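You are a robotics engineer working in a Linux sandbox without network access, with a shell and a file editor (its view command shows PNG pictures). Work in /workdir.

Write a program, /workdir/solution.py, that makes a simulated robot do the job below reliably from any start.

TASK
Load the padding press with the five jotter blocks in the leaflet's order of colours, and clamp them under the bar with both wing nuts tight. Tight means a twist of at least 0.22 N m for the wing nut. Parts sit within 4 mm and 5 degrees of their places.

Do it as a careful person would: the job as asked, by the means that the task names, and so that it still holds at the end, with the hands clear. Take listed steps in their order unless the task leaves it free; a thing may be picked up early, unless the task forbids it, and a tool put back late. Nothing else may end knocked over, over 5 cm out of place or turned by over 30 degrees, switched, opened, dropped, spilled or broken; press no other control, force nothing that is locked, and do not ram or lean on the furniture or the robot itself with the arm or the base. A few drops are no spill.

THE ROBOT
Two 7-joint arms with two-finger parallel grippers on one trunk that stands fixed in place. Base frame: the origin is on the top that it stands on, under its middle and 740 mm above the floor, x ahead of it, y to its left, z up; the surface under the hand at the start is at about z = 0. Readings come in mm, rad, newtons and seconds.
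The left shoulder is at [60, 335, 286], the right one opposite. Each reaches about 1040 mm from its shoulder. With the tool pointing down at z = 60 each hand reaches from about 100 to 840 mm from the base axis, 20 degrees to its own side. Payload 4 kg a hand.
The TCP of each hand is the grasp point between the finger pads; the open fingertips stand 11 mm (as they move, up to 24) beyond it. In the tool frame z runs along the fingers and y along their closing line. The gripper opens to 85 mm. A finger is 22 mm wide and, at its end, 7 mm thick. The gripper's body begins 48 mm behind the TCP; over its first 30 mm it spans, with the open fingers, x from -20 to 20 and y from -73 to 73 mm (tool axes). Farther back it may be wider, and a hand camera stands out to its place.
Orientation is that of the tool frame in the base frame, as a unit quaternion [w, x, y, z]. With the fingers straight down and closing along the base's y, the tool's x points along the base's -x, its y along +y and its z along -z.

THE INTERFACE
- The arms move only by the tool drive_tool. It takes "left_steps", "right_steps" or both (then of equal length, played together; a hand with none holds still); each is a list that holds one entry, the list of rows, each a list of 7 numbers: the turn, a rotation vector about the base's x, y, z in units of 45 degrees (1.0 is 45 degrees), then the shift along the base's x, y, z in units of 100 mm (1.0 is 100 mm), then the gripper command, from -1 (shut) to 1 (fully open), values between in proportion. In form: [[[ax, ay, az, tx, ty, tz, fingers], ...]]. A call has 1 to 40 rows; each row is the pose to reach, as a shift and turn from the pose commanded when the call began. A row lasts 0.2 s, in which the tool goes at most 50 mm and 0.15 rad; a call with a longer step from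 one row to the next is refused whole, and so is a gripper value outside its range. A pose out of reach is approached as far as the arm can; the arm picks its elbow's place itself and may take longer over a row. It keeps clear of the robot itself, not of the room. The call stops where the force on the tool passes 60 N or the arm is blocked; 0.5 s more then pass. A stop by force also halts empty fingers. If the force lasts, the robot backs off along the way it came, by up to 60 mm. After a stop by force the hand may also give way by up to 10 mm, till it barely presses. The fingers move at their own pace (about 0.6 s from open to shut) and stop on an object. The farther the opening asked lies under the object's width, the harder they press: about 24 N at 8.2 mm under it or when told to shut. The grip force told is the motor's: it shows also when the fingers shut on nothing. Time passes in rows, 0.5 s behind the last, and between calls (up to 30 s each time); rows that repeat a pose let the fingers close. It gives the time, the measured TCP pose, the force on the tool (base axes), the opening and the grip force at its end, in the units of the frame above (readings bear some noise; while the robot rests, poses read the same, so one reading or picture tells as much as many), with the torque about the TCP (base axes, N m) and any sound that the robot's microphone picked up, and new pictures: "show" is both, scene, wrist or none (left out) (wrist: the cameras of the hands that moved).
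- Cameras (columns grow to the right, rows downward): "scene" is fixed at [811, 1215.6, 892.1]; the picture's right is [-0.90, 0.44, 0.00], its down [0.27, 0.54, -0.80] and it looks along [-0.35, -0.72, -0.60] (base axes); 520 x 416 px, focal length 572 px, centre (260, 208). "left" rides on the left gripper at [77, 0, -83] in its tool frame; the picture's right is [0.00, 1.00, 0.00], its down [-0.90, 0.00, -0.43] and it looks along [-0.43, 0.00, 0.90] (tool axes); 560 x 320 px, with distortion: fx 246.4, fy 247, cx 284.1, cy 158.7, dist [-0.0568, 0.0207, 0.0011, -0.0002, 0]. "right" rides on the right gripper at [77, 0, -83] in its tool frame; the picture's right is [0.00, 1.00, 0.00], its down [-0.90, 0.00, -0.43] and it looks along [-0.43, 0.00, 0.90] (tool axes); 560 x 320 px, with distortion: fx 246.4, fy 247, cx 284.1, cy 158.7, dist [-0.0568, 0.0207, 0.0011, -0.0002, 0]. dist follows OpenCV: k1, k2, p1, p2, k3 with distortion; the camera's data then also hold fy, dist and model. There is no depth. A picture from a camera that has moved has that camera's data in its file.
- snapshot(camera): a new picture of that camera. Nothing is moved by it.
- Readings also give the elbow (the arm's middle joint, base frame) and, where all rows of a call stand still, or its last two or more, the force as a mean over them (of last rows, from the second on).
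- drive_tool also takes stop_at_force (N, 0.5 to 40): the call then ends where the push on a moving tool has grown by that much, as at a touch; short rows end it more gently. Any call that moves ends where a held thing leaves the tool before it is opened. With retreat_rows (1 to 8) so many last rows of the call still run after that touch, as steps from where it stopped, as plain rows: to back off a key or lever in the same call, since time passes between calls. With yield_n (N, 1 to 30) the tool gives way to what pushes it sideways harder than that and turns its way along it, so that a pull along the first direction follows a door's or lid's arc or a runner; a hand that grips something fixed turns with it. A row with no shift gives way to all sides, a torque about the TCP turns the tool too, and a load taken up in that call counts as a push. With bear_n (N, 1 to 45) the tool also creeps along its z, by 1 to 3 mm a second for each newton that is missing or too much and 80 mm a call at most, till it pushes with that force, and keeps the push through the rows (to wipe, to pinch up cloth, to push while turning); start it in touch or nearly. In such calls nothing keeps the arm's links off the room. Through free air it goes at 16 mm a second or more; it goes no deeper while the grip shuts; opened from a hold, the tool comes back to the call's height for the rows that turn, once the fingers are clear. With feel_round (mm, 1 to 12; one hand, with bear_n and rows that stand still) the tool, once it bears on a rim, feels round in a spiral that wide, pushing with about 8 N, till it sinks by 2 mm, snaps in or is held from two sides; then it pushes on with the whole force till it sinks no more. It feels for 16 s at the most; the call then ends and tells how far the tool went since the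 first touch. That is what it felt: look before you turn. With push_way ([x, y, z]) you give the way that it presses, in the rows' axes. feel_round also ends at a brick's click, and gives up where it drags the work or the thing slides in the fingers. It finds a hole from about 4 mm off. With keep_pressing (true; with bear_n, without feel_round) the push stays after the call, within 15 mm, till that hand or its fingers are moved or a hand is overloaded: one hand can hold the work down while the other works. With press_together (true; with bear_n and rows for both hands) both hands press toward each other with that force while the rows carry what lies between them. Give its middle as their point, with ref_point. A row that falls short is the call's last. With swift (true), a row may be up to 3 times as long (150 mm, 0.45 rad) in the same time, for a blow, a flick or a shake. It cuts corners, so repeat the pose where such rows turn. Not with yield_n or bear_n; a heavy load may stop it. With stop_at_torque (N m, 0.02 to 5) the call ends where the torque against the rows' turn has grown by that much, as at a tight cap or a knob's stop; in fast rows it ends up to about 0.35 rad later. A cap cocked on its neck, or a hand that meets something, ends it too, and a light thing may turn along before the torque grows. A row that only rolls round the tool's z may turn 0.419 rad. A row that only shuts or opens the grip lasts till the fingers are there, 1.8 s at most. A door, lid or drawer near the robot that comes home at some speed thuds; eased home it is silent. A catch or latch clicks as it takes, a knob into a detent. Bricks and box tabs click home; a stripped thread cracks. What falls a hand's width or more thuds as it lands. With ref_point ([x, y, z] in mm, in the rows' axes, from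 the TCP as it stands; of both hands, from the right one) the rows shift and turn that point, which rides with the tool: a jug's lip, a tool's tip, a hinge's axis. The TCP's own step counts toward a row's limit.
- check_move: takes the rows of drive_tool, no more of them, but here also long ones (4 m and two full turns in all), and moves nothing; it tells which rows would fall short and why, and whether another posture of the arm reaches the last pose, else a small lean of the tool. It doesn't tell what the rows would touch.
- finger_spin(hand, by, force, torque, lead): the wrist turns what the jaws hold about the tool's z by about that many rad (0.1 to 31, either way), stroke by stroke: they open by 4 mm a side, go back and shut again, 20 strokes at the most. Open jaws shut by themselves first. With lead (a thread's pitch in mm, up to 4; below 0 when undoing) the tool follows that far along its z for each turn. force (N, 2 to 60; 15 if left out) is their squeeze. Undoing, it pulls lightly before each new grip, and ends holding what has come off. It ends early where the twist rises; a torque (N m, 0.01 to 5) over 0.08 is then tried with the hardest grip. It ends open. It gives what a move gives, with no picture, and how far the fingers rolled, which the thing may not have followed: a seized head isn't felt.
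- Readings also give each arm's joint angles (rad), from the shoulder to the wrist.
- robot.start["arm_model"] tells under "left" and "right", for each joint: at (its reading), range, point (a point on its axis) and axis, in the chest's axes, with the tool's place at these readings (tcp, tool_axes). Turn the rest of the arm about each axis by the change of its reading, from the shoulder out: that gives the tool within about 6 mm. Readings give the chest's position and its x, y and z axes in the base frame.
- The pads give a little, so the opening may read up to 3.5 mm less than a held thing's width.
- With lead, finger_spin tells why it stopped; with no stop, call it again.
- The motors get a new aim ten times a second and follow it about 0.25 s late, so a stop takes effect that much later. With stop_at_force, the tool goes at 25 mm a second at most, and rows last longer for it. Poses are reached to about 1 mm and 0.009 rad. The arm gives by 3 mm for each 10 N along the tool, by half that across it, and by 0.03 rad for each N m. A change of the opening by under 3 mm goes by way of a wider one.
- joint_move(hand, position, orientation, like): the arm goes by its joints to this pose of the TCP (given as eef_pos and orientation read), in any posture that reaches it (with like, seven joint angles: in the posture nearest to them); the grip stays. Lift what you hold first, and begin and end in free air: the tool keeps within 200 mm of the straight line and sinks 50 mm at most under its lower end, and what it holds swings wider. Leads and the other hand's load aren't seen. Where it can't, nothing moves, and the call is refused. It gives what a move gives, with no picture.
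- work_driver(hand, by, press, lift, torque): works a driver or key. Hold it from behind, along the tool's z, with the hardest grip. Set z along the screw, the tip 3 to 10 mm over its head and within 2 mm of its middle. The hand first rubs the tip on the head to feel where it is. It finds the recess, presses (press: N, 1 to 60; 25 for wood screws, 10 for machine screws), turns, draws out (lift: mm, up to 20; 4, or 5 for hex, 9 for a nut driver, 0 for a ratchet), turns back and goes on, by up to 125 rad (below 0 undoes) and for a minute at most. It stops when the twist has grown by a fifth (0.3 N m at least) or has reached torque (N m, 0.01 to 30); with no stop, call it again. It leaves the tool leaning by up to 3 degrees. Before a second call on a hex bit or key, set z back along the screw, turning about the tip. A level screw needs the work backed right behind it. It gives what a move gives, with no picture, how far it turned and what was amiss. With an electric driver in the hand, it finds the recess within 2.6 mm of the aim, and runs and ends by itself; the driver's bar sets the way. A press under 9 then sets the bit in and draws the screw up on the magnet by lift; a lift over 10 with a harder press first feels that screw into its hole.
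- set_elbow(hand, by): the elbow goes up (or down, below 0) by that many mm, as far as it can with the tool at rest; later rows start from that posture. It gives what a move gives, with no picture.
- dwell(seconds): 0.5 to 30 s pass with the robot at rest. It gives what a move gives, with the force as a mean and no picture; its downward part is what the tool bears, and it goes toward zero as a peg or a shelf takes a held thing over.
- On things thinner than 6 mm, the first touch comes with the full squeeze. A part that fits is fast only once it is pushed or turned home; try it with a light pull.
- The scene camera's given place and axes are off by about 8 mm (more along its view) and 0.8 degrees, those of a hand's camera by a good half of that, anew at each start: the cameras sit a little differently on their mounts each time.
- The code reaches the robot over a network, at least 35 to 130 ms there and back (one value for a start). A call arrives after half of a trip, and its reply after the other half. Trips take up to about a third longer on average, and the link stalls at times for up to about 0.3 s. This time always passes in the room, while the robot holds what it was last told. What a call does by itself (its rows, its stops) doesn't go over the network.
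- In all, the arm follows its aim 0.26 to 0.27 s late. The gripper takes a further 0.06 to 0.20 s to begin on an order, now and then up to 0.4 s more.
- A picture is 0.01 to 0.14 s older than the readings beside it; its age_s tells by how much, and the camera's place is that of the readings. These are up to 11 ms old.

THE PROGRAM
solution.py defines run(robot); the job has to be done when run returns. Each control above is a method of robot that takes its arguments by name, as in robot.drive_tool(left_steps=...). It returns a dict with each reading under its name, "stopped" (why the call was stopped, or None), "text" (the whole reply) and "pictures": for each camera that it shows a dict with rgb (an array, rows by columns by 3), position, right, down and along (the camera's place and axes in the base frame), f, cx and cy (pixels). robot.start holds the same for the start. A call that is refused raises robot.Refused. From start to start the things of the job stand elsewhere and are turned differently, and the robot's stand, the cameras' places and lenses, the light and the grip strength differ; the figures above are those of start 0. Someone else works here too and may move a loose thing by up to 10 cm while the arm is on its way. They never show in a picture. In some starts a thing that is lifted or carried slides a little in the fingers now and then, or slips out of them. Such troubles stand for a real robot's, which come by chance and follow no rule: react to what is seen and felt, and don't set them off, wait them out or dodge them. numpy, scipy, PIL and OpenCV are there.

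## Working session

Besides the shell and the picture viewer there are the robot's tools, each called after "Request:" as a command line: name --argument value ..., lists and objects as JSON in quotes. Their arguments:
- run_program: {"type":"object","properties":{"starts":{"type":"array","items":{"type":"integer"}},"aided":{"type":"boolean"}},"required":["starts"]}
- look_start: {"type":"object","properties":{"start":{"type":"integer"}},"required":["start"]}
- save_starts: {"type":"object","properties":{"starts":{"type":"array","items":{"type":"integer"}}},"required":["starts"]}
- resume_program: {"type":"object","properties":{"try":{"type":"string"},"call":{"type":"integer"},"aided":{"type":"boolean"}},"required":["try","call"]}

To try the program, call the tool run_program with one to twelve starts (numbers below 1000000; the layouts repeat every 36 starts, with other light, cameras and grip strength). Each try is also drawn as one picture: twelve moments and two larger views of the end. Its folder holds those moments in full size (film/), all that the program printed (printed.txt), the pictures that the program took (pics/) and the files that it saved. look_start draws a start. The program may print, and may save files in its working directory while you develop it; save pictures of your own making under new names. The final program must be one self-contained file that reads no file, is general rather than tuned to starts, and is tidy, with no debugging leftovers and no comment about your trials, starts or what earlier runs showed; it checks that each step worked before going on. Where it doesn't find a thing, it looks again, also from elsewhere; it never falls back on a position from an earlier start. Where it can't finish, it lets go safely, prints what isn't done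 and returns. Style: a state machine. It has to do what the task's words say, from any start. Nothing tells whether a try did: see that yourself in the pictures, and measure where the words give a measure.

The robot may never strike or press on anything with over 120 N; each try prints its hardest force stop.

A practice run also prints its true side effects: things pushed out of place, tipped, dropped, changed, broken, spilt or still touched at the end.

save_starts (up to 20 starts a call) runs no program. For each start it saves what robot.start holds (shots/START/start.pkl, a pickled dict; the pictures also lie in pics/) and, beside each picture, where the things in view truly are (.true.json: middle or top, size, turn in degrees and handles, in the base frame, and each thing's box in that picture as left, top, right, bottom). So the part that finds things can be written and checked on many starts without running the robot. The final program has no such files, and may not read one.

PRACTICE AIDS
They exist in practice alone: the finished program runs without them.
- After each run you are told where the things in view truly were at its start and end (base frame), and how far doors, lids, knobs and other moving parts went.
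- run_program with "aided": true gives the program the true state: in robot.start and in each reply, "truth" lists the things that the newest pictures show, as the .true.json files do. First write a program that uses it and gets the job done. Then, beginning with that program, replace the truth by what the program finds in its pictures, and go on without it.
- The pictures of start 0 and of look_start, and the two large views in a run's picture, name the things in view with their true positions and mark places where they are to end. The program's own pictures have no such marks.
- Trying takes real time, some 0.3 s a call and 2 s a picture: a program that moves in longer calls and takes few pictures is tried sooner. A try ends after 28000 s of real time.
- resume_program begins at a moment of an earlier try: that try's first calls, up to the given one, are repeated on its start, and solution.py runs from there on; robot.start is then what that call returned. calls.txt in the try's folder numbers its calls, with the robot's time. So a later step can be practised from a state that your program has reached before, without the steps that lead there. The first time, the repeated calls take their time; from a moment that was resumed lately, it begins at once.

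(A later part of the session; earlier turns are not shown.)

```bash
cd /workdir && cat src/00_head.py src/10_parts.py src/20_chain.py src/22_body.py
```

```text
"""Load the padding press with five jotter blocks and clamp them with the bar and two wing nuts.

Lengths are in mm, angles in rad, forces in N.  A pose is a 4 x 4 matrix in the base frame.
"""
import collections
import copy
import functools
import itertools

import cv2
import numpy as np
from scipy import ndimage
from scipy.optimize import least_squares
from scipy.spatial.transform import Rotation

HANDS = ("left", "right")
UP = np.array([0.0, 0.0, 1.0])


# ---------------------------------------------------------------- poses

def pose(position=(0, 0, 0), turn=(0, 0, 0)):
    """A pose from a position and a rotation vector."""
    T = np.eye(4)
    T[:3, :3] = Rotation.from_rotvec(turn).as_matrix()
    T[:3, 3] = position
    return T


def flat(x, y, z=0.0, yaw=0.0):
    """The pose of a thing that lies level."""
    return pose((x, y, z), (0, 0, yaw))


def pointing_down(position, yaw, lean=0.0):
    """A tool pose; the camera is on the side opposite to yaw and a lean lifts it."""
    return flat(*position, yaw) @ pose(turn=(0, np.pi + lean, 0))


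def shifted(T, shift):
    T = T.copy()
    T[:3, 3] += shift
    return T


def apply(T, points):
    return np.asarray(points, float) @ T[:3, :3].T + T[:3, 3]


def inverse(T):
    return np.linalg.inv(T)


def yaw_of(T):
    return np.arctan2(T[1, 0], T[0, 0])


def tilt_of(T):
    return np.arccos(np.clip(T[2, 2], -1, 1))


def turn_between(A, B):
    """The rotation vector, in base axes, that takes pose A to pose B."""
    return Rotation.from_matrix(B[:3, :3] @ A[:3, :3].T).as_rotvec()


def apart(A, B):
    """The distance and the angle between two poses."""
    return norm(A[:3, 3] - B[:3, 3]), norm(turn_between(A, B))


def turned_like(T, other):
    """A two-ended thing's pose, taken the way round that is nearer to another pose."""
    return T if T[:3, 0] @ other[:3, 0] >= 0 else T @ flat(0, 0, 0, np.pi)


def wrap(angle, period=2 * np.pi):
    return (angle + period / 2) % period - period / 2


def norm(v):
    return np.linalg.norm(v, axis=-1)


def unit(v):
    return v / np.maximum(norm(v), 1e-9)[..., None]


def first(option):
    return option[0]


def grid(*axes):
    return np.array(list(itertools.product(*axes)), float)


def spins(axis, angles):
    """Rotation matrices about one unit axis."""
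    K = np.cross(np.eye(3), axis)
    s, c = np.sin(angles)[:, None, None], np.cos(angles)[:, None, None]
    return np.eye(3) + s * K + (1 - c) * (K @ K)


# ---------------------------------------------------------------- the things of the job

class Box:
    """A box in a thing's own frame, from its lowest to its highest corner."""

    def __init__(self, low, high, colour=None, holes=()):
        self.low, self.high = np.minimum(low, high) * 1.0, np.maximum(low, high) * 1.0
        self.middle, self.half = (self.low + self.high) / 2, (self.high - self.low) / 2
        self.colour, self.holes = colour, holes

    def corners(self):
        return grid(*zip(self.low, self.high))

    def grown(self, by):
        return Box(self.low - by, self.high + by)

    def spheres(self):
        """Spheres that fill a flat box."""
        radius = self.half[2] + 3
        spans = [np.linspace(6 - half, half - 6, int(half / 8) + 1) for half in self.half[:2]]
        return np.c_[grid(*spans, [self.middle[2]], [radius])]

    def distance(self, points):
        d = np.abs(points - self.middle) - self.half
        return norm(np.maximum(d, 0)) + np.minimum(d.max(-1), 0)

    def entry(self, eye, ways):
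        """How far along each way from the eye the box is met; infinite where it is missed."""
        ways = np.where(np.abs(ways) < 1e-9, 1e-9, ways)
        a, b = (self.low - eye) / ways, (self.high - eye) / ways
        near, far = np.minimum(a, b).max(-1), np.maximum(a, b).min(-1)
        return np.where((near < far) & (far > 0), near, np.inf)

    @functools.lru_cache(maxsize=None)
    def edges(self, step):
        """Points along the edges, each with the edge's direction and its two faces' normals."""
        found = []
        for k in range(3):
            i, j = (k + 1) % 3, (k + 2) % 3
            count = max(int(2 * self.half[k] / step), 1)
            for si, sj in grid((-1, 1), (-1, 1)):
                first, second = si * np.eye(3)[i], sj * np.eye(3)[j]
                for t in (np.arange(count) + 0.5) / count * 2 - 1:
                    offset = (first + second + t * np.eye(3)[k]) * self.half
                    found.append((self.middle + offset, np.eye(3)[k], first, second))
        for (x, radius), angle in itertools.product(self.holes, np.radians(range(0, 360, 18))):
            out = np.array([np.cos(angle), np.sin(angle), 0])
            found.append(((x, 0, self.high[2]) + radius * out, np.cross(UP, out), UP, -out))
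        return np.array(found)


# A loose part's frame lies in the middle of its underside, x along its length.
BLOCK = Box((-55, -27.5, 0), (55, 27.5, 16))
BAR = Box((-100, -24, 0), (100, 24, 18), "brown", holes=[(-80, 5.3), (80, 5.3)])
NUT = Box((-20.5, -9, 0), (20.5, 9, 22))
HUB_TOP, HUB_RADIUS, BORE_RADIUS, PITCH = 10.3, 8.3, 4.1, 1.25
WING = np.array([(8.3, 12.5), (12.5, 21.5), (18.7, 21.5), (20.5, 16.0), (16.0, 5.5), (9.0, 1.0)])
ON_SIDE, ON_WINGS = np.radians([90, 121])    # how far a nut that has fallen over is rolled

# The press's frame lies on the bench under its middle; the guides are on its +y side.
PLATE_TOP, GUIDE_TOP, STUD_TOP, STUD_X = 16.0, 94.0, 126.0, 80.0
STACK_FOOT, BAR_TOP, THREAD_TOP = 18.0, 116.0, 122.5
PLATE = Box((-110, -55, 0), (110, 60, PLATE_TOP), "tan")
GUIDES = [Box((s * x0, y0, PLATE_TOP), (s * 66, y1, GUIDE_TOP), "brown")
          for s in (-1, 1) for x0, y0, y1 in ((34, 28.5, 40.4), (56.5, 4, 30))]
STUDS = [Box((s * STUD_X - 4, -4, PLATE_TOP), (s * STUD_X + 4, 4, STUD_TOP)) for s in (-1, 1)]
PRESS = [PLATE] + GUIDES + STUDS

# Where things may lie and where the arms may go, in the press's frame.
BENCH = Box((-640, -315, -40), (640, 420, 0))
CARRY_ZONE = Box((-600, -250, 0), (600, 400, 310))
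WALLS = [Box((-2000, 505, -900), (2000, 1500, 2000)), Box((750, -2000, -900), (1800, 2000, 2000)),
         Box((-2000, -400, -900), (-820, 2000, 300)), Box((-620, 380, 0), (-320, 525, 30)),
         Box((470, 380, 0), (570, 525, 190))]
LEVEL = Box((-2000, -2000, -100), (2000, 2000, 0))

# The leaflet's frame lies on the bench under the middle of the sheet's lower edge.
SHEET_POSE = pose((0, 0, 6), (np.radians(60), 0, 0))
SHEET = Box((-210, -6, -5), (210, 297, 0))
LEAFLET_ZONE = Box((-400, 30, 0), (400, 525, 268))
LEAFLET_FOOT = Box((-210, 70, 0), (210, 195, 120))
PANELS = grid((188, 55), (-160, -80, 0, 80, 160))[:, ::-1]
STEP_ICONS = [(-55, 254), (25, 254), (105, 254), (185, 254), (-135, 123)]


# ---------------------------------------------------------------- arm kinematics

class Chain:
    """Forward and inverse kinematics of one arm, from the robot's own arm model."""

    def __init__(self, model, chest):
        self.limits = np.array(model["range"], float)
        self.points = np.array(model["point"] + [model["tcp"]], float) + chest
        self.axes = unit(np.array(model["axis"] + model["tool_axes"], float))
        for j in range(6, -1, -1):
            R = spins(self.axes[j], np.array([-model["at"][j]]))[0]
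            self.points[j + 1:] = (self.points[j + 1:] - self.points[j]) @ R.T + self.points[j]
            self.axes[j + 1:] = self.axes[j + 1:] @ R.T
        self.tool = self.axes[7:].T
        self.signs = np.sign(self.axes[:7, 1] + self.axes[:7, 2])
        self.shoulder = np.r_[self.points[0, :2], self.points[1, 2]]
        self.refused = []    # postures that the robot would not go to
        self.upper, self.fore, self.hand = np.diff(self.points[[1, 3, 5, 7], 2])

    def forward(self, Q):
        """Joint points (the last is the TCP), joint axes and tool rotations for rows of angles."""
        Q = np.atleast_2d(Q)
        R = np.tile(np.eye(3), (len(Q), 1, 1))
        points, axes = [np.tile(self.points[0], (len(Q), 1))], []
        for j in range(7):
            axes.append(R @ self.axes[j])
            R = R @ spins(self.axes[j], Q[:, j])
            points.append(points[-1] + R @ (self.points[j + 1] - self.points[j]))
        return np.stack(points, 1), np.stack(axes, 1), R @ self.tool

    def tool_at(self, q):
        points, _, R = self.forward(q)
        return pose(points[0, 7], Rotation.from_matrix(R[0]).as_rotvec())

    def settle(self, Q, T, rounds=5):
        """The postures nearest to Q that put the tool at T, and which of them do."""
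        Q = np.atleast_2d(Q).copy()
        for _ in range(rounds):
            points, axes, R = self.forward(Q)
            turn = Rotation.from_matrix(T[:3, :3] @ R.transpose(0, 2, 1)).as_rotvec()
            error = np.c_[(T[:3, 3] - points[:, 7]) / 300, turn]
            J = np.concatenate([np.cross(axes, points[:, 7:] - points[:, :7]) / 300, axes], 2)
            damped = J.transpose(0, 2, 1) @ J + 1e-4 * np.eye(6)
            Q += np.clip((J @ np.linalg.solve(damped, error[..., None]))[..., 0], -0.4, 0.4)
        return Q, (norm(error) < 0.003) & (self.slack(Q) > 0.04)

    def folded(self, turn, lean, roll):
        """A posture with the tool downward and near the shoulder; the farther back the lean, the nearer."""
        bend = 1.4 - 0.9 * lean
        return np.r_[turn, np.array([lean, 0, bend, 0, np.pi - lean - bend]) * self.signs[1:6], roll]

    def slack(self, Q):
        """How far the joint nearest to its end is from it."""
        return np.minimum(Q - self.limits[:, 0], self.limits[:, 1] - Q).min(-1)

    def postures(self, T, swivels=np.radians([0, -20, 20, -40, 40, -60, 60, -80, 80])):
        """Postures with the elbow up that reach T, and how far each one's elbow is swung aside."""
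        reach = T[:3, 3] - self.hand * T[:3, 2] - self.shoulder
        d = norm(reach)
        cos_elbow = (d * d - self.upper ** 2 - self.fore ** 2) / (2 * self.upper * self.fore)
        if not np.cos(self.limits[3, 1]) < cos_elbow < 0.97:
            return np.zeros((0, 7)), np.zeros(0)
        along = reach / d
        side = unit(np.cross(UP, along))
        a = (d * d + self.upper ** 2 - self.fore ** 2) / (2 * d)
        out = np.outer(np.cos(swivels), np.cross(along, side)) + np.outer(np.sin(swivels), side)
        z = (a * along + np.sqrt(self.upper ** 2 - a * a) * out) / self.upper
        y = np.cross(out, along)
        upper = np.stack([np.cross(y, z), y, z], 2)
        elbow = np.full(len(z), np.arccos(cos_elbow))
        wrist = (upper @ spins(np.eye(3)[1], elbow)).transpose(0, 2, 1) @ T[:3, :3] @ self.tool.T
        Q = [np.c_[self.ball_joint(upper, s), elbow, self.ball_joint(wrist, 1)] for s in (1, -1)]
        Q, swing = np.vstack(Q) * self.signs, np.abs(np.tile(swivels, 2))
        keep = (np.abs(Q[:, 2]) < 2.2) & (self.slack(Q) > -0.1)
        if not keep.any():
            return Q[keep], swing[keep]
        Q, good = self.settle(Q[keep], T)
        return Q[good], swing[keep][good]

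    @staticmethod
    def ball_joint(R, sign):
        """The z-y-z angles of rotations, with a middle angle of the given sign."""
        first = np.arctan2(sign * R[:, 1, 2], sign * R[:, 0, 2])
        last = np.arctan2(sign * R[:, 2, 1], -sign * R[:, 2, 0])
        return np.c_[first, sign * np.arccos(np.clip(R[:, 2, 2], -1, 1)), last]


# ---------------------------------------------------------------- the robot's shape and the room

def beads(start, end, radius, count):
    """A row of spheres (x, y, z, radius)."""
    return np.c_[np.linspace(start, end, count), np.full(count, radius)]


MAST = np.vstack([[(0, 0, 25, 56), (0, 0, 70, 45), (-115, 0, 870, 90)],
                  beads((-80, 0, 110), (60, 0, 110), 33, 6), beads((0, 0, 130), (-155, 0, 770), 24, 22)])
# Spheres along an arm: the joint point that each follows, its share of the way to the next, its radius.
LINKS = np.array([(1, .3, 52), (1, .65, 50), (2, 0, 50), (2, .35, 50), (2, .7, 52), (3, 0, 62),
                  (3, .35, 50), (3, .65, 46), (4, 0, 44), (4, .5, 44), (5, 0, 52), (5, .35, 46), (5, .7, 44)])


def fingertip(opening):
    """How far the fingertips stand beyond the TCP."""
    return 24.0 - 13.0 * (opening / 85.0) ** 2.4


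def hand_spheres(opening):
    """The gripper and its cameras, in the tool frame."""
    y, z = opening / 2, fingertip(opening)
    finger = np.array([(-6, y + 3, z - 5, 5.5), (6, y + 3, z - 5, 5.5), (-4, y + 5, z - 16, 8),
                       (4, y + 5, z - 16, 8), (0, y + 11, z - 33, 14), (0, y + 10, z - 54, 20),
                       (0, 32 + y / 2, -66, 21), (0, 18, -70, 24), (80, 8, -94, 25), (48, 22, -165, 27)])
    body = [(0, 0, -105, 42), (0, 0, -145, 42), (52, 0, -122, 20)]
    return np.vstack([finger, finger * (1, -1, 1, 1), body])


def placed(T, spheres):
    return np.c_[apply(T, spheres[:, :3]), spheres[:, 3]]


def arm_spheres(chain, Q, hand):
    """The moving part of an arm for rows of joint angles."""
    points, _, R = chain.forward(Q)
    first = LINKS[:, 0].astype(int)
    links = points[:, first] + LINKS[:, 1, None] * (points[:, first + 1] - points[:, first])
    centres = np.concatenate([links, hand[:, :3] @ R.transpose(0, 2, 1) + points[:, 7:]], 1)
    radii = np.broadcast_to(np.r_[LINKS[:, 2], hand[:, 3]], centres.shape[:2])
    return np.dstack([centres, radii])


def pedestal(chain):
    return np.vstack([beads(chain.shoulder * (1, 1, 0.1), chain.shoulder * (1, 1, 0.85), 52, 6), [*chain.shoulder, 62]])


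def gaps(a, b):
    """The least gap between two sets of spheres, for each leading index."""
    squares = ((a[..., :3] ** 2).sum(-1)[..., None] + (b[..., :3] ** 2).sum(-1)[..., None, :]
               - 2 * a[..., :3] @ np.swapaxes(b[..., :3], -1, -2))
    return (np.sqrt(np.maximum(squares, 0)) - a[..., 3, None] - b[..., None, :, 3]).min((-1, -2))


def box_gaps(spheres, solids):
    """The least gap between spheres and solids (pose, box), for each leading index."""
    least = np.full(spheres.shape[:-2], np.inf)
    for T, box in solids:
        local = (spheres[..., :3] - T[:3, 3]) @ T[:3, :3]
        least = np.minimum(least, (box.distance(local) - spheres[..., 3]).min(-1))
    return least


def between(way, step):
    """Postures along a way, at most a step apart."""
    return np.vstack([np.linspace(a, b, int(np.abs(b - a).max() / step) + 2) for a, b in zip(way, way[1:])])


class Space:
    """The room that one arm has, and ways through it."""

    def __init__(self, chain, hand, robot_parts, room, things):
        self.chain, self.hand, self.robot_parts, self.room, self.things = chain, hand, robot_parts, room, things
        self.pedestal = pedestal(chain)

    def gaps(self, Q):
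        """For rows of joint angles, the least gap to the robot and the room, and that to the things."""
        spheres = arm_spheres(self.chain, Q, self.hand)
        wrist_on = spheres[:, len(LINKS) - 3:]
        wide = [gaps(wrist_on, self.pedestal), gaps(wrist_on, spheres[:, :4]),
                gaps(spheres, self.robot_parts), box_gaps(spheres, self.room)]
        wide += [100 * norm(np.atleast_2d(Q) - q) for q in self.chain.refused]
        return np.minimum.reduce(wide), box_gaps(spheres, self.things)

    def clearance(self, Q):
        wide, close = self.gaps(Q)
        return np.minimum(wide, close - 8)

    def route(self, start, goal, rng, zone=None):
        """Postures to pass from start to goal, if possible with a wide berth and the tool in a zone; or None."""
        ends = np.array([start, goal])
        at_ends = self.clearance(ends) - 2
        upright = min(0.75, -self.chain.forward(ends)[2][:, 2, 2].max() - 0.05)
        slack = min(0.04, self.chain.slack(ends).min() - 0.005)
        for margin, samples, bounded in [(20, 150, True)] * bool(zone) + [(22, 120, False), (10, 500, False)]:
            def free_part(a, b):
                Q = between([a, b], 0.035)
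                points, _, turns = self.chain.forward(np.vstack([ends, Q]))
                needed = np.minimum((at_ends + margin * norm(Q[:, None] - ends)).min(1), margin)
                free = (self.clearance(Q) >= needed) & (-turns[2:, 2, 2] >= upright) & (self.chain.slack(Q) > slack)
                if bounded:
                    outside = zone[1].distance(apply(inverse(zone[0]), points[:, 7]))
                    free &= outside[2:] < max(*outside[:2], 0) + 10
                return Q if free.all() else Q[:free.argmin()], free.all()

            way = grow_trees(start, goal, free_part, itertools.islice(self.samples(ends, rng), samples))
            if way:
                return shortened(way, free_part)[1:]
        return None

    def samples(self, ends, rng):
        """Postures with the tool downward: above the two ends and folded at first, then ever farther afield."""
        tools = [self.chain.tool_at(q) for q in ends]
        for rise, near in itertools.product((70, 160), (0, 1)):
            yield self.chain.settle(ends[near], shifted(tools[near], rise * UP))[0][0]
        for lean, near in itertools.product((-0.2, -0.55), (0, 1)):
            yield self.chain.folded(ends[near, 0], lean, ends[near, 6])
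        for attempt in range(3000):
            if attempt % 5 == 4:
                yield self.chain.folded(*rng.uniform((-3, -0.7, -3), (3, 0.1, 3)))
            spread, near = min(attempt / 80, 1.0), attempt // 2 % 2
            position = tools[near][:3, 3] + (tools[1 - near] - tools[near])[:3, 3] * rng.uniform(0, spread)
            position += rng.normal(0, 40 + 170 * spread, 3) * (1, 1, 0) + UP * rng.uniform(0, 100 + 250 * spread)
            yaw = yaw_of(tools[near]) + np.pi + rng.normal(0, 0.4 + 1.6 * spread)
            Q, _ = self.chain.postures(pointing_down(position, yaw, rng.normal(0, 0.2)), rng.normal(0, 0.5, 2))
            if len(Q):
                yield Q[norm(Q - ends[near]).argmin()]


def grow_trees(start, goal, free_part, samples):
    """Grow ways from both ends toward the samples till they meet."""
    def extend(tree, target):
        way = min(tree, key=lambda way: norm((way[-1] - target) * (2, 2, 1, 1.5, 0.7, 0.7, 0.4)))
        Q, whole = free_part(way[-1], target)
        if whole or len(Q) > 4:
            tree.append(way + [target if whole else Q[-3]])
        return whole

    trees = [[[start]], [[goal]]]
    for count, sample in enumerate(itertools.chain([start], samples), 1):
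        extend(trees[count % 2], sample)
        if extend(trees[1 - count % 2], trees[count % 2][-1][-1]):
            return trees[0][-1] + trees[1][-1][-2::-1]
    return None


def shortened(way, free_part):
    """The way without the postures that can be cut across."""
    kept, k = [way[0]], 0
    while k < len(way) - 1:
        k = next((j for j in range(len(way) - 1, k + 1, -1) if free_part(way[k], way[j])[1]), k + 1)
        kept.append(way[k])
    return kept
```

```bash
cd /workdir && cat src/50_arm.py src/60_cell.py
```

```text
# ---------------------------------------------------------------- moving an arm

class Setback(Exception):
    """A step did not work; the state machine takes stock and tries again."""


# Tool poses that an arm can pass one after another, its postures there, and how awkward that is.
Reach = collections.namedtuple("Reach", "cost arm path postures")


class Arm:
    """One arm with its gripper and camera."""

    def __init__(self, cell, name):
        self.cell, self.name = cell, name
        start = cell.robot.start
        self.chain = Chain(start["arm_model"][name], np.array(start["chest position"], float))
        self.lens = start["pictures"][name]
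        self.mount = inverse(self.tool) @ told_pose(self.lens)
        self.opening = 85.0
        self.press = None    # the press's pose as this arm's calibrated camera has it
        self.held = None     # the part in the fingers
        self.hold = None     # its pose in the tool frame
        self.span = None     # its width between the pads

    def reading(self, key):
        return np.array(self.cell.readings[f"{self.name}_{key}"], float)

    @property
    def other(self):
        return next(arm for arm in self.cell.arms if arm is not self)

    @property
    def tool(self):
        turn = Rotation.from_quat(np.roll(self.reading("orientation"), -1)).as_rotvec()
        return pose(self.reading("eef_pos"), turn)

    @property
    def joints(self):
        return self.reading("joint angles")

    @property
    def width(self):
        return float(self.reading("grip_width"))

    def hand(self):
        load = placed(self.hold, self.held.box.spheres()) if self.held else np.zeros((0, 4))
        return np.vstack([hand_spheres(self.width), load])

    def spheres(self):
        return np.vstack([pedestal(self.chain), arm_spheres(self.chain, self.joints, hand_spheres(self.width))[0]])

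    def space(self, hand=None, without=None, other_aside=True):
        """This arm's room, as it is once the other arm has made way or as it is now."""
        other = self.other.chain
        column = np.vstack([pedestal(other), beads(other.shoulder, other.shoulder + 420 * UP, 62, 7)])
        parts = np.vstack([MAST, column if other_aside else self.other.spheres()])
        things = self.cell.things(without) + [(np.eye(4), LEVEL)]
        return Space(self.chain, self.hand() if hand is None else hand, parts, self.cell.room(), things)

    def reach(self, path, space, least=0.5, wide_least=7.0):
        """The best way to work along tool poses that end in free air, or None."""
        hands = np.array([placed(T, space.hand) for T in path])
        if box_gaps(hands, space.things).min() < least or gaps(hands, space.robot_parts).min() < wide_least:
            return None
        Q, swing = self.chain.postures(path[0])
        good, room, slack, postures = True, np.inf, np.inf, []
        for T in path if len(Q) else ():
            Q, settled = self.chain.settle(Q, T, 3)
            wide, close = space.gaps(Q)
            good = good & settled & (wide >= wide_least) & (close >= least)
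            room, slack = np.minimum(room, wide), np.minimum(slack, self.chain.slack(Q))
            postures.append(Q)
        if not len(Q) or not good.any():
            return None
        cost = (1.5 * swing ** 2 + 0.5 * (Q[:, 1] * self.chain.signs[1] < -0.7) + np.maximum(40 - room, 0) / 20
                + 4 * np.maximum(0.25 - slack, 0) + 0.12 * norm(Q - self.joints))
        best = np.where(good, cost, np.inf).argmin()
        return Reach(cost[best], self, path, np.array(postures)[:, best])

    def command(self, control, **arguments):
        """Run a control that moves this arm; tells whether it ran to its end."""
        before = self.tool
        try:
            reply = self.cell.call(control, **arguments)
        except self.cell.robot.Refused as refusal:
            self.chain.refused += [np.array(arguments["like"])] if "like" in arguments else []
            raise Setback(f"a move was refused: {refusal}") from None
        if self.held and self.width < self.span - 7:
            part, self.held = self.held, None
            part.lose(0.3 * before + 0.7 * self.tool)
            raise Setback(f"the {part.name} slipped out of the fingers")
        return not reply["stopped"]

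    def play(self, steps, **options):
        """Play steps, each a turn and a shift from the present pose."""
        rows = [[*(4 / np.pi * np.asarray(turn)), *(np.asarray(shift) / 100), self.opening / 42.5 - 1] for turn, shift in steps]
        return self.command("drive_tool", **{f"{self.name}_steps": [np.array(rows).tolist()]}, **options)

    def drive(self, *legs, **options):
        """Go along straight legs, each a pose and a speed."""
        steps, start, last = [], self.tool, self.tool
        for T, speed in legs:
            turn, shift = turn_between(last, T), T[:3, 3] - last[:3, 3]
            count = int(max(norm(shift) / (0.2 * speed), norm(turn) / 0.1)) + 1
            for share in np.arange(1, count + 1) / count:
                steps.append((turn_between(start, pose(turn=share * turn) @ last), last[:3, 3] + share * shift - start[:3, 3]))
            last = T
        return self.play(steps, **options)

    def move(self, T, speed=100, within=3.0):
        """Go straight to a pose in free air."""
        for _ in range(3):
            if not self.drive((T, speed)):
                raise Setback(f"the {self.name} hand was stopped on its way")
            distance, angle = apart(self.tool, T)
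            if distance < within and angle < within / 80:
                return
        if distance > 3 or angle > 0.04:
            raise Setback(f"the {self.name} hand falls short of its aim")

    def lower(self, *legs, force=3.0):
        """Go down along legs till something is touched; a stop with nothing borne is passed over."""
        idle = self.reading("ft_force")
        for _ in range(3):
            legs = [leg for leg in legs[:-1] if leg[0][2, 3] < self.tool[2, 3]] + [legs[-1]]
            if self.drive(*legs, stop_at_force=force) or norm(self.reading("ft_force") - idle) > 0.6 * force:
                return

    def roll(self, angle, sink=0.0, step=0.25, **options):
        """Turn clockwise, as seen from above, and sink along with it."""
        shares = np.linspace(0, 1, int(abs(angle) / step) + 2)[1:]
        return self.play([(-share * angle * UP, -share * sink * UP) for share in shares], **options)

    def grip(self, opening):
        self.opening = float(np.clip(opening, 0, 85))
        self.play([(np.zeros(3), np.zeros(3))])

    def let_go(self, opening):
        self.held = None
        self.grip(opening)

    def travel(self, reach):
        """Go by a planned way to the free end of a reach, with the other arm out of the way."""
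        goal, rng, zone = reach.postures[-1], self.cell.rng, self.held and (self.cell.press, CARRY_ZONE)
        way = self.space().route(self.joints, goal, rng, zone)
        if way and self.claim(np.vstack([between([self.joints] + way, 0.2), reach.postures])):
            way = self.space(other_aside=False).route(self.joints, goal, rng, zone)
        if not way:
            raise Setback(f"the {self.name} arm finds no way")
        self.cell.busy = self
        self.follow(way, reach.path[-1])

    def claim(self, postures):
        """Have the other arm keep clear of some postures; tells whether it had to move."""
        needed = arm_spheres(self.chain, postures, self.hand()).reshape(-1, 4)
        in_the_way = gaps(needed, arm_spheres(self.other.chain, self.other.joints, self.other.hand())[0, 2:]) < 35
        if in_the_way:
            self.other.make_way(needed)
        return in_the_way

    def make_way(self, needed):
        """Fold the arm and turn it away from some spheres, and from the press."""
        roll = np.clip(self.joints[6], -2.8, 2.8)
        Q = np.array([self.chain.folded(turn, lean, roll) for turn in np.radians(range(-165, 166, 15)) for lean in (0.1, -0.2, -0.55)])
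        space, spheres = self.space(other_aside=False), arm_spheres(self.chain, Q, self.hand())[:, 2:]
        above_press = beads(self.cell.press[:3, 3], self.cell.press[:3, 3] + 600 * UP, 130, 6)
        merit = (np.minimum(gaps(spheres, needed), 120) + 0.25 * np.minimum(gaps(spheres, above_press), 200)
                 - 8 * norm(Q - self.joints))
        clear = (space.clearance(Q) > 25) & (self.chain.slack(Q) > 0.08)
        for k in [k for k in np.argsort(-merit) if clear[k]][:6]:
            way = space.route(self.joints, Q[k], self.cell.rng)
            if way:
                return self.follow(way, self.chain.tool_at(Q[k]))
        raise Setback(f"the {self.name} arm cannot make way")

    def follow(self, way, T):
        """Pass some postures in joint moves short enough to stay near the planned way."""
        for start, end in zip([self.joints] + way, way):
            count = int(np.abs(end - start)[:6].max() / 1.0) + 1
            for k, q in enumerate(np.linspace(start, end, count + 1)[1:], 1):
                target = T if end is way[-1] and k == count else self.chain.tool_at(q)
                quaternion = np.roll(Rotation.from_matrix(target[:3, :3]).as_quat(), 1)
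                if not self.command("joint_move", hand=self.name, position=target[:3, 3].tolist(),
                                    orientation=quaternion.tolist(), like=q.tolist()):
                    raise Setback(f"the {self.name} arm was stopped on its way")

    def camera_at(self, T):
        """The camera as it would be with the tool at T."""
        camera = Camera(self.lens, T @ self.mount)
        camera.hide(np.vstack([placed(T, hand_spheres(self.width)), MAST, pedestal(self.chain), pedestal(self.other.chain)]))
        return camera

    def aimed_at(self, point, distance, yaw, lean):
        """The tool pose that shows a point at a distance, a little above the picture's middle."""
        T = pointing_down((0, 0, 0), yaw, lean)
        camera = T @ self.mount
        return shifted(T, point - distance * camera[:3, :3] @ unit(np.array([0, -0.13, 1])) - camera[:3, 3])

    def look(self):
        picture = self.cell.picture(self.name)
        return self.cell.view_of(picture, self.tool @ self.mount, 0.02 if self.press is None else 0.008)


# ---------------------------------------------------------------- what is known of the bench

# How a hand meets a part: its lean about the closing line, its place along the part, its turn from
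# square, the lift of its pads, and how far the part lies rolled about its length.
Grasp = collections.namedtuple("Grasp", "lean offset skew rise roll", defaults=(0, 0, 0, 0, 0))
LEANS = (0, 0.15, -0.15, 0.3, -0.3, 0.45, -0.45, 0.6, -0.6, 0.75, -0.75, 0.9)
DETOUR = 1.5    # what it costs to lay a part down and pick it up afresh


class Part:
    """A loose part of the job."""

    ROLLS = ()    # how far it may lie rolled about its length
    PLAY = 0.0    # how far off its tilt may be seen

    def __init__(self, name, box, profile, handle):
        self.name, self.box, self.width = name, box, 2 * box.half[1]
        self.profile, self.handle = profile, handle    # its corners as seen from an end; where it is gripped
        self.pose, self.error = None, np.inf           # where it rests and how far off that may be
        self.last = None                               # where it was last known to be
        self.astray = False                            # whether it may lie otherwise than flat on the bench
        self.fitted = False                            # whether it has its place in the press
        self.failed = set()                            # grasps that did not work where it rests

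    def seen_at(self, T, error):
        if self.pose is not None:
            T = turned_like(T, self.pose)
        if self.last is None or norm(T[:3, 3] - self.last) > 35:
            self.failed = set()
        self.pose, self.last, self.error = T, T[:3, 3], error

    def lose(self, T):
        """Forget how the part lies; it is somewhere near a pose."""
        self.pose, self.last, self.error, self.astray, self.fitted = None, T[:3, 3], np.inf, True, False

    def found_at(self, T):
        """Take a pose in any attitude, squared to the level if it is nearly so."""
        roll = self.roll_of(T)
        ground = T @ inverse(self.lying(roll))
        x, y, z = apply(T, self.handle) - apply(self.lying(roll), self.handle)
        level = tilt_of(ground) < self.PLAY
        self.astray = not (level and z < 5 and roll == 0)
        self.seen_at(flat(x, y, z * (z >= 5), yaw_of(ground)) @ self.lying(roll) if level else T, 3.0)

    def roll_of(self, T):
        """The way of lying that is nearest to a pose."""
        roll = np.arctan2(T[2, 1], T[2, 2])
        return np.copysign(min(self.ROLLS, key=lambda rest: abs(rest - abs(roll))), roll)

    def lying(self, roll):
        """Its pose when it is rolled about its length and touches the ground, its handle over the origin."""
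        T = pose(turn=(roll, 0, 0))
        return shifted(T, (0, -apply(T, self.handle)[1], -apply(T, self.profile)[:, 2].min()))

    def span(self, grasp):
        """Its width between the pads."""
        return 2 * self.box.half[0 if abs(np.sin(grasp.skew)) > 0.9 else 2 if grasp.roll else 1]

    def tool_for(self, grasp):
        """The tool's pose in the part's frame, with the pads just off the ground."""
        tip, sin, cos = fingertip(self.span(grasp)), np.sin(grasp.lean), np.cos(grasp.lean)
        x = grasp.offset + (tip - 5) * sin - 6 * np.clip(grasp.lean / 0.5, -1, 1) * cos
        z = grasp.rise + 2 + tip * cos + 11 * abs(sin)
        return inverse(self.lying(grasp.roll)) @ flat(0, 0, 0, grasp.skew) @ pointing_down((x, 0, z), 0, grasp.lean)


class Slab(Part):
    """A jotter block or the bar."""

    FITTING_GRASPS = (Grasp(), Grasp(0.26, -8), Grasp(-0.15, 5), Grasp(0.4, -14))
    ROLLS, PLAY = (0, ON_SIDE), 0.07
    locate = staticmethod(locate_slab)

    def __init__(self, name, box, level, entry):
        super().__init__(name, box, box.corners(), box.middle)
        self.seat = flat(0, 0 if box.holes else -0.7, STACK_FOOT + level * BLOCK.high[2])
        self.entry = entry    # the height at which it meets the guides or the studs

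    def grasps(self, T):
        """All grasps of it at T, each with its cost."""
        ways = [(0, 0, 3), (0, 0, 7)] if self.astray else [(0, 0, 0)]
        if abs(T[2, 1]) > 0.55:
            ways += [(skew, ON_SIDE, self.width - 22) for skew in (0, np.pi)]
        return [(abs(lean) + 1.5 * abs(share) + rise / 10, Grasp(lean, share * self.box.half[0], skew, rise, roll))
                for lean in LEANS for share in (0, -0.35, 0.35, -0.7, 0.7) for skew, roll, rise in ways]

    def sighted(self, view, solids):
        """Its pose on the bench, found anywhere in a close view, or None."""
        T, score = find_slab(view, self.box, solids)
        return T if score > 0.4 else None

    def refined(self, view, T, solids):
        """Its pose from a view just above T, or None."""
        found, _, share, count = fit([view], [self.box], T, (5, 5, 0, 0, 0, 0.1), solids, (8, 5) + FINE)
        note('refined', rel(T, found), '%.2f' % share, count)  # dbg
        return found if share > 0.65 and count > 12 and shows_colour(view, found, self.box) > 0.6 else None

    def in_hand(self, arm):
        """Its pose in the tool frame, as it may have slid in the fingers."""
        view, T = arm.look(), arm.tool @ arm.hold
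        if self.box.holes:
            rims = np.vstack([circle(radius, self.box.high[2], 24) + [(x, 0, 0), (0, 0, 0)] for x, radius in self.box.holes])
            poses = nudged(T, grid(np.arange(-15, 15.1, 0.5), [0], [0], [0]))
            T = poses[outline_match(view, rims, poses).argmax()]
        T, _, share, count = fit([view], [self.box], T, (6, 0, 3, 0, 0.1, 0), reaches=(14, 10, 7, 5) + FINE)
        note('in hand', rel(arm.tool @ arm.hold, T), '%.2f' % share, count)  # dbg
        return inverse(arm.tool) @ T if share > 0.5 else arm.hold


class Nut(Part):
    """A wing nut."""

    FITTING_GRASPS = (Grasp(),)
    ROLLS, PLAY = (0, ON_SIDE, ON_WINGS), 0.45
    locate = staticmethod(locate_nut)

    def __init__(self):
        profile = [(0, side * y, z) for side in (-1, 1) for y, z in ((9, 0), (9, HUB_TOP), (1.75, 22))]
        super().__init__("wing nut", NUT, profile, (0, 0, WING[3, 1]))
        self.stud = None    # the x of its stud in the press's frame
        self.twist = 0.0    # the torque that it last stood up to

    def grasps(self, T):
        """All grasps of it at T; a fallen one is taken by its wing tips, best so that the hand can stand it up."""
        roll = abs(self.roll_of(T))
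        if not roll:
            return [(abs(lean) + 0.8 * abs(skew), Grasp(lean, 0, skew, 1.0 * self.astray))
                    for lean in LEANS for skew in (0, -0.35, 0.35, np.pi / 2)]
        return [(abs(lean) + abs(offset) / 5 + np.clip(5 * (roll - righted), 0, 2 * DETOUR), Grasp(lean, offset, skew, -0.7, roll))
                for lean in LEANS + (1.1,) for offset in (0, -5, 5)
                for skew, righted in ((-np.pi / 2, 0.9 + lean), (np.pi / 2, 1.3 - lean))]

    def sighted(self, view, solids):
        found = [fit_nut([view], self.pose, (5, 5, 0))] + find_nuts(view, solids)
        near = [T for T, hub, wings in found if hub + wings > 0.85 and apart(T, self.pose)[0] < 25]
        return near[0] if near else None

    def refined(self, view, T, solids):
        found, hub, wings = fit_nut([view], T, (4, 4, 0), 0.3)
        note('refined', rel(T, found), '%.2f %.2f' % (hub, wings))  # dbg
        return found if hub > 0.45 and hub + wings > 0.75 else None

    def in_hand(self, arm):
        """Its pose in the tool frame; the fingers hide it, and touch tells its height."""
        return arm.hold


# Where a missing part is looked for, in the press's frame: on the bench, the plate and the bar.
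SPOTS = grid(range(-620, 621, 40), range(-325, 401, 40), [10])
SPOTS[PLATE.distance(SPOTS) < 1, 2] += PLATE_TOP
SPOTS[BAR.distance(SPOTS * (1, 1, 0)) < 1, 2] = BAR_TOP + 10


class Cell:
    """The robot and what it knows of the things around it."""

    def __init__(self, robot):
        self.robot, self.readings = robot, robot.start
        self.rng = np.random.default_rng(0)
        self.arms = [Arm(self, name) for name in HANDS]
        self.busy = None    # the arm that travelled last
        self.press = self.leaflet = None
        self.slabs, self.nuts = [], [Nut(), Nut()]
        self.promise = np.exp(-(norm(SPOTS / (480, 260, np.inf))) ** 2)    # of finding a part at each spot
        self.decoys = []    # places where something only looked like a nut

    @property
    def parts(self):
        return self.slabs + self.nuts

    def call(self, control, **arguments):
        self.readings = getattr(self.robot, control)(**arguments)
        return self.readings

    def picture(self, camera):
        return self.robot.snapshot(camera=camera)["pictures"][camera]

    def view_of(self, picture, T=None, error=0.025):
        view = View(picture, told_pose(picture) if T is None else T, error)
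        view.hide(np.vstack([MAST] + [arm.spheres() for arm in self.arms]))
        return view

    def scene(self):
        return self.view_of(self.picture("scene"))

    def room(self):
        """The solids that the arms give a wide berth."""
        if self.press is None:
            return []
        return [(self.press, wall) for wall in WALLS] + (self.easel() or [(self.press, LEAFLET_ZONE)])

    def easel(self):
        return [] if self.leaflet is None else [(self.leaflet @ SHEET_POSE, SHEET), (self.leaflet, LEAFLET_FOOT)]

    def things(self, without=None):
        """The solids that the hands may come close to."""
        press = [] if self.press is None else [(self.press, box) for box in PRESS]
        return press + [(part.pose, part.box) for part in self.parts if part.pose is not None and part is not without]

    def clutter(self, view, parts):
        """The press, the leaflet and some parts, grown by as much as a view may misplace them."""
        solids = [(self.press, box) for box in PRESS] + [(part.pose, part.box) for part in parts if part.pose is not None]
        return ([(T, box.grown(view.error * apart(T, view.pose)[0])) for T, box in solids]
                + [(T, box.grown(8 + view.error * apart(T, view.pose)[0])) for T, box in self.easel()])

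    def fitted(self):
        return [part for part in self.parts if part.fitted]

    def free_studs(self):
        return [stud for stud in (-STUD_X, STUD_X) if all(nut.stud != stud for nut in self.nuts if nut.fitted)]

    def on_bench(self, T):
        return BENCH.distance(apply(inverse(self.press), T[:3, 3] * (1, 1, 0))) < 20

    def expect(self, near, spread, weight):
        self.promise += weight * np.exp(-0.5 * (norm((apply(self.press, SPOTS) - near)[:, :2]) / spread) ** 2)

    def searches(self, camera):
        """For each spot, the chance that a camera would show a nut there."""
        spots = apply(self.press, SPOTS)
        distances = norm(spots - camera.eye)
        close = distances < 390
        close[close] = camera.sees(spots[close], self.things() + self.easel(), 14)
        return close * np.interp(distances, (250, 390), (0.88, 0.65))

    def notice(self, view):
        """Take note of the loose parts in a view."""
        self.notice_slabs(view)
        self.promise *= 1 - self.searches(view)
        self.notice_nuts(view)
        note('known', *['%s(%d %d %d|%d)' % (p.name[:2], *p.pose[:2, 3], np.degrees(yaw_of(p.pose)), min(p.error, 99)) for p in self.parts if p.pose is not None and not p.fitted])  # dbg

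    def notice_slabs(self, view):
        solids = self.clutter(view, self.fitted())
        for slab in self.slabs:
            if slab.fitted or any(arm.held is slab for arm in self.arms):
                continue
            if slab.pose is not None and not slab.astray:
                if shows_colour(view.without(solids), slab.pose, slab.box, unseen=1) < 0.1:
                    slab.pose, slab.error = None, np.inf
            T, score = find_slab(view, slab.box, solids)
            slab.error *= 1.1
            if score > 0.5 and self.on_bench(T):
                error = view.error * apart(T, view.pose)[0] / score ** 2
                if slab.astray:
                    self.expect(T[:3, 3], 40, 6.0)
                elif error < slab.error:
                    slab.seen_at(T, error)

    def notice_nuts(self, view):
        loose = [nut for nut in self.nuts if not nut.fitted and all(arm.held is not nut for arm in self.arms)]
        for T, hub, wings in find_nuts(view, self.clutter(view, self.slabs + self.fitted())) if loose else ():
            distance = apart(T, view.pose)[0]
            if hub < 0.45 or not self.on_bench(T) or any(apart(T, decoy)[0] < 12 for decoy in self.decoys):
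                continue
            known = [nut for nut in loose if nut.pose is not None and apart(nut.pose, T)[0] < 25]
            nut = (known or [nut for nut in loose if nut.pose is None] or [None])[0]
            if hub + wings > 0.9 and distance < 440 and nut and not nut.astray and view.error * distance < nut.error:
                nut.seen_at(T, view.error * distance)
            elif not known:
                self.expect(T[:3, 3], 25, 2.0 * hub)

    def notice_on_stud(self, view, nut):
        """Take a missing nut as set on, if a view shows it on a stud."""
        height = THREAD_TOP if nut.stud is None else min(nut.last[2], THREAD_TOP)
        for stud in self.free_studs() if all(slab.fitted for slab in self.slabs) else ():
            place = apply(self.press, (stud, 0, height))
            T, hub, wings = fit_nut([view], flat(*place), (3, 3, 0))
            if hub + wings > 0.95:
                nut.pose, nut.stud, nut.fitted, nut.astray, nut.twist = flat(*place, yaw_of(T)), stud, True, False, 0.0

    def look_around(self, aims, gain, earlier=(), arms=None):
        """A view from the most gainful of some aims (point, distance, yaw, lean), away from earlier views."""
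        options, found = [], []
        for arm in arms or self.arms:
            for T in (arm.aimed_at(*aim) for aim in aims):
                if 225 < norm(T[:3, 3] - arm.chain.hand * T[:3, 2] - arm.chain.shoulder) < 720:
                    camera = arm.camera_at(T)
                    novelty = np.prod([1 - 0.8 * np.exp(-norm(camera.eye - view.eye) / 110) for view in earlier])
                    options.append((gain(camera) * novelty * (0.75 if self.busy is arm.other else 1), arm, T))
        options.sort(key=first, reverse=True)
        spaces = {arm: arm.space() for arm in self.arms}
        for worth, arm, T in options:
            if worth <= 0 or len(found) == 10:
                break
            reach = arm.reach([T], spaces[arm], 30, 20)
            if reach:
                found.append((0.15 * reach.cost - worth / options[0][0] + self.rng.uniform(0, 0.02), reach))
        for _, reach in sorted(found, key=first)[:3]:
            try:
                reach.arm.travel(reach)
                return reach.arm.look()
            except Setback as setback:
                print(f"Another viewpoint is tried, as {setback}.")
        raise Setback("no viewpoint can be reached")

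    def look_at(self, part, T, earlier=()):
        """A close view of a part at T."""
        aims = [(apply(T, part.box.middle), distance, yaw, lean) for distance in (220, 290)
                for lean in (-0.2, 0, 0.3) for yaw in np.radians(range(0, 360, 30))]
        outline = apply(T, part.box.grown(15).corners())
        outline[:, 2] = np.maximum(outline[:, 2], apply(T, part.box.middle)[2])

        def gain(camera):
            return camera.sees(outline, self.things(part)).mean() / norm(camera.eye - T[:3, 3]) * self.rng.uniform(0.9, 1)

        return self.look_around(aims, gain, earlier)

    def look_for_parts(self, earlier=()):
        """A view of where a missing part is most likely to be."""
        yaws = np.radians(range(0, 360, 45))
        centres = grid(range(-540, 541, 120), (-220, -100, 20, 140, 260), [0])
        nearby = np.exp(-0.5 * (norm(centres[:, None] - SPOTS) / 110) ** 2) @ self.promise
        chosen = apply(self.press, centres[np.argsort(-nearby * self.rng.uniform(0.3, 1, len(centres)))[:10]])
        aims = [(centre, distance, yaw, 0.25) for centre in [*chosen, self.press[:3, 3]] for yaw in yaws for distance in (270, 340)]
        return self.look_around(aims, lambda camera: self.promise @ self.searches(camera), earlier)
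```

```bash
cd /workdir && cat src/70_plan.py
```

```text
# ---------------------------------------------------------------- planning grasps

ENDS = (np.eye(4), flat(0, 0, 0, np.pi))
GAPES = (14, 7)         # how much wider than a part the fingers open
HOVER = 150.0           # the height of a part's underside as it comes over the press
NUT_GRIP, NUT_GAPE = 25.7, 52.0    # the TCP's height over a nut's underside; an opening that clears its wings

# A way to pick a part up: the reach, the tool's pose in the part's frame, the opening, and arm, grasp and end.
Pick = collections.namedtuple("Pick", "cost reach tool opening key")
# A turn of the hand about a stud: the reach down to its start, and how far it can go.
Turn = collections.namedtuple("Turn", "cost reach angle")


def cheapest(options):
    return min((option for option in options if option), key=first, default=None)


def way_up(T, plumb=False):
    """The way off from a grasp: up along the pads, then back along the fingers or plumb to above the press."""
    low = shifted(T, 35 * unit(UP - T[2, 1] * T[:3, 1]))
    back = max(HOVER + 30 - low[2, 3], 40) * UP if plumb else -75 * T[:3, 2]
    return [T, low, shifted(low, back / 2), shifted(low, back)]


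def plan_seat(arm, slab, hold):
    """The reach that seats a slab held in a certain way, and its pose then; or None."""
    space = arm.space(hand_spheres(slab.width + 9), slab)
    heights = np.linspace(0, HOVER - slab.seat[2, 3], 5)
    options = []
    for end in ENDS:
        seat = arm.press @ slab.seat @ end
        reach = arm.reach([shifted(seat @ inverse(hold), height * UP) for height in heights], space)
        options.append(reach and (reach.cost, reach, seat))
    return cheapest(options)


def over_stud(arm, stud, height, yaw):
    """The tool pose that grips a nut whose underside is at a height on a stud."""
    return pointing_down(apply(arm.press, (stud, 0, height + NUT_GRIP)), yaw)


def plan_turn(arm, nut, stud, height, yaws, angle):
    """The best of some starts for a clockwise turn about a stud, or None."""
    space, options = arm.space(hand_spheres(NUT_GAPE), nut), []
    for yaw in yaws:
        path = [over_stud(arm, stud, height + rise, yaw) for rise in (0, 22, 45)]
        Q, swing = arm.chain.postures(path[0])
        alive, turned, room, track = np.ones(len(Q), bool), np.zeros(len(Q)), np.full(len(Q), 60.0), []
        for done in np.linspace(0, angle, int(angle / 0.3) + 2) if len(Q) else ():
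            Q, settled = arm.chain.settle(Q, over_stud(arm, stud, height, yaw - done), 3)
            wide, close = space.gaps(Q)
            alive &= settled & (wide > 10) & (close > 0.5) & (arm.chain.slack(Q) > 0.2)
            if not alive.any():
                break
            turned[alive], room[alive] = done, np.minimum(room, wide)[alive]
            track.append(np.where(alive[:, None], Q, track[-1]) if track else Q)
        for k in np.flatnonzero(turned > 0.5):
            postures = np.array(track)[:, k]
            top = arm.chain.settle(postures[0], path[-1])[0]
            cost = (4 * (angle - turned[k]) + (60 - room[k]) / 25 + 0.12 * norm(top[0] - arm.joints)
                    + 0.5 * abs(postures[len(postures) // 2, 2]) + 0.3 * swing[k] + 0.2 * abs(postures[:, 6].mean()))
            if space.clearance(top)[0] > 7:
                options.append(Turn(cost, Reach(cost, arm, path, np.vstack([postures[::-1], top])), turned[k]))
    return cheapest(options)


def fitters(cell, part):
    """The arms and grasps with which a part can be fitted to the press, and what each costs."""
    found = []
    for arm in cell.arms:
        for rank, grasp in enumerate(part.FITTING_GRASPS):
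            if isinstance(part, Slab):
                plan = plan_seat(arm, part, inverse(part.tool_for(grasp)))
            else:
                plan = cheapest(plan_turn(arm, part, stud, THREAD_TOP, np.radians(range(0, 360, 60)), np.pi)
                                for stud in cell.free_studs())
            if plan:
                found.append((plan[0] + 0.5 * rank, arm, grasp))
    return found


def plan_pick(part, T, choices, enough):
    """The best pick of a part at T among the first few choices that work; each is a cost, an arm and a grasp."""
    spaces, options = {}, {}
    for (extra, arm, grasp), gape, end in itertools.product(sorted(choices, key=first), GAPES, (0, 1)):
        key, opening = (arm, grasp, end), part.span(grasp) + gape
        if key in options or key in part.failed or arm in part.failed:
            continue
        if (arm, opening) not in spaces:
            spaces[arm, opening] = arm.space(hand_spheres(opening), part)
        space, tool = spaces[arm, opening], ENDS[end] @ part.tool_for(grasp)
        path = way_up(T @ tool, part.astray)
        reach = path[0][2, 2] < -0.3 and arm.reach(path, space)
        if reach and box_gaps(placed(path[-1] @ inverse(tool), part.box.spheres()), space.things) > 0:
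            cost = extra + reach.cost + (GAPES[0] - gape) / 4 + 0.5 * (arm.cell.busy is arm.other)
            options[key] = Pick(cost, reach, tool, opening, key)
            if len(options) >= enough:
                break
    return cheapest(options.values())


def free_spots(arm, choices):
    """Level poses on the bench with room for the held part, each with its cost; the best first."""
    cell = arm.cell
    lays = [flat(*spot, yaw) for spot in apply(cell.press, grid(range(-500, 501, 50), range(-200, 300, 45), [0]))
            for yaw in np.radians(range(0, 360, 45))]
    spots, shapes = np.array(lays)[:, :3, 3], np.array([placed(T, arm.held.box.spheres()[::3]) for T in lays])
    bases = np.vstack([MAST] + [pedestal(each.chain) for each in cell.arms])
    room = np.minimum(box_gaps(shapes, cell.things()) - 40, np.minimum(box_gaps(shapes, cell.room()), gaps(shapes, bases)) - 60)
    off_range = {each: np.maximum(np.abs(norm((spots - each.chain.shoulder)[:, :2]) - 470) - 150, 0) for each in cell.arms}
    rank = (norm(spots - arm.tool[:3, 3]) + 0.5 * norm(spots - cell.press[:3, 3]) - 2 * np.minimum(room, 50)
            + 3 * off_range[arm] + 5 * np.min([off_range[each] + 30 * (each is not arm) for _, each, _ in choices], 0))
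    return [(rank[k] / 300, lays[k]) for k in np.argsort(rank + cell.rng.uniform(0, 60, len(rank))) if room[k] > 0]


def plan_put_down(arm, choices):
    """A reach that lays the held part, as upright as it can, where it can be taken on; and its pose there."""
    part, hand = arm.held, hand_spheres(arm.width + GAPES[0])
    spots, space = free_spots(arm, choices)[:400], arm.space(hand)
    for roll in sorted(0.15 * np.arange(-14, 15), key=abs):
        tool, rest = part.lying(roll) @ inverse(arm.hold), part.lying(part.roll_of(part.lying(roll)))
        if tool[2, 2] > -0.35 or box_gaps(placed(tool, hand), [(np.eye(4), LEVEL)]) < (0 if roll else -3):
            continue
        fallen = [(cost, each, grasp) for cost, grasp in part.grasps(rest) for each in arm.cell.arms]
        options = []
        for cost, lay in spots:
            reach = arm.reach(way_up(lay @ tool), space, -3, 15)
            onward = reach and plan_pick(part, lay @ rest, fallen if part.roll_of(rest) else choices, 1)
            if onward:
                options.append((cost + reach.cost + 1.5 * onward.cost, reach, lay @ part.lying(roll)))
            if len(options) == 10:
                break
        if options:
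            return cheapest(options)[1:]
    raise Setback(f"there is no free spot for the {part.name}")
```

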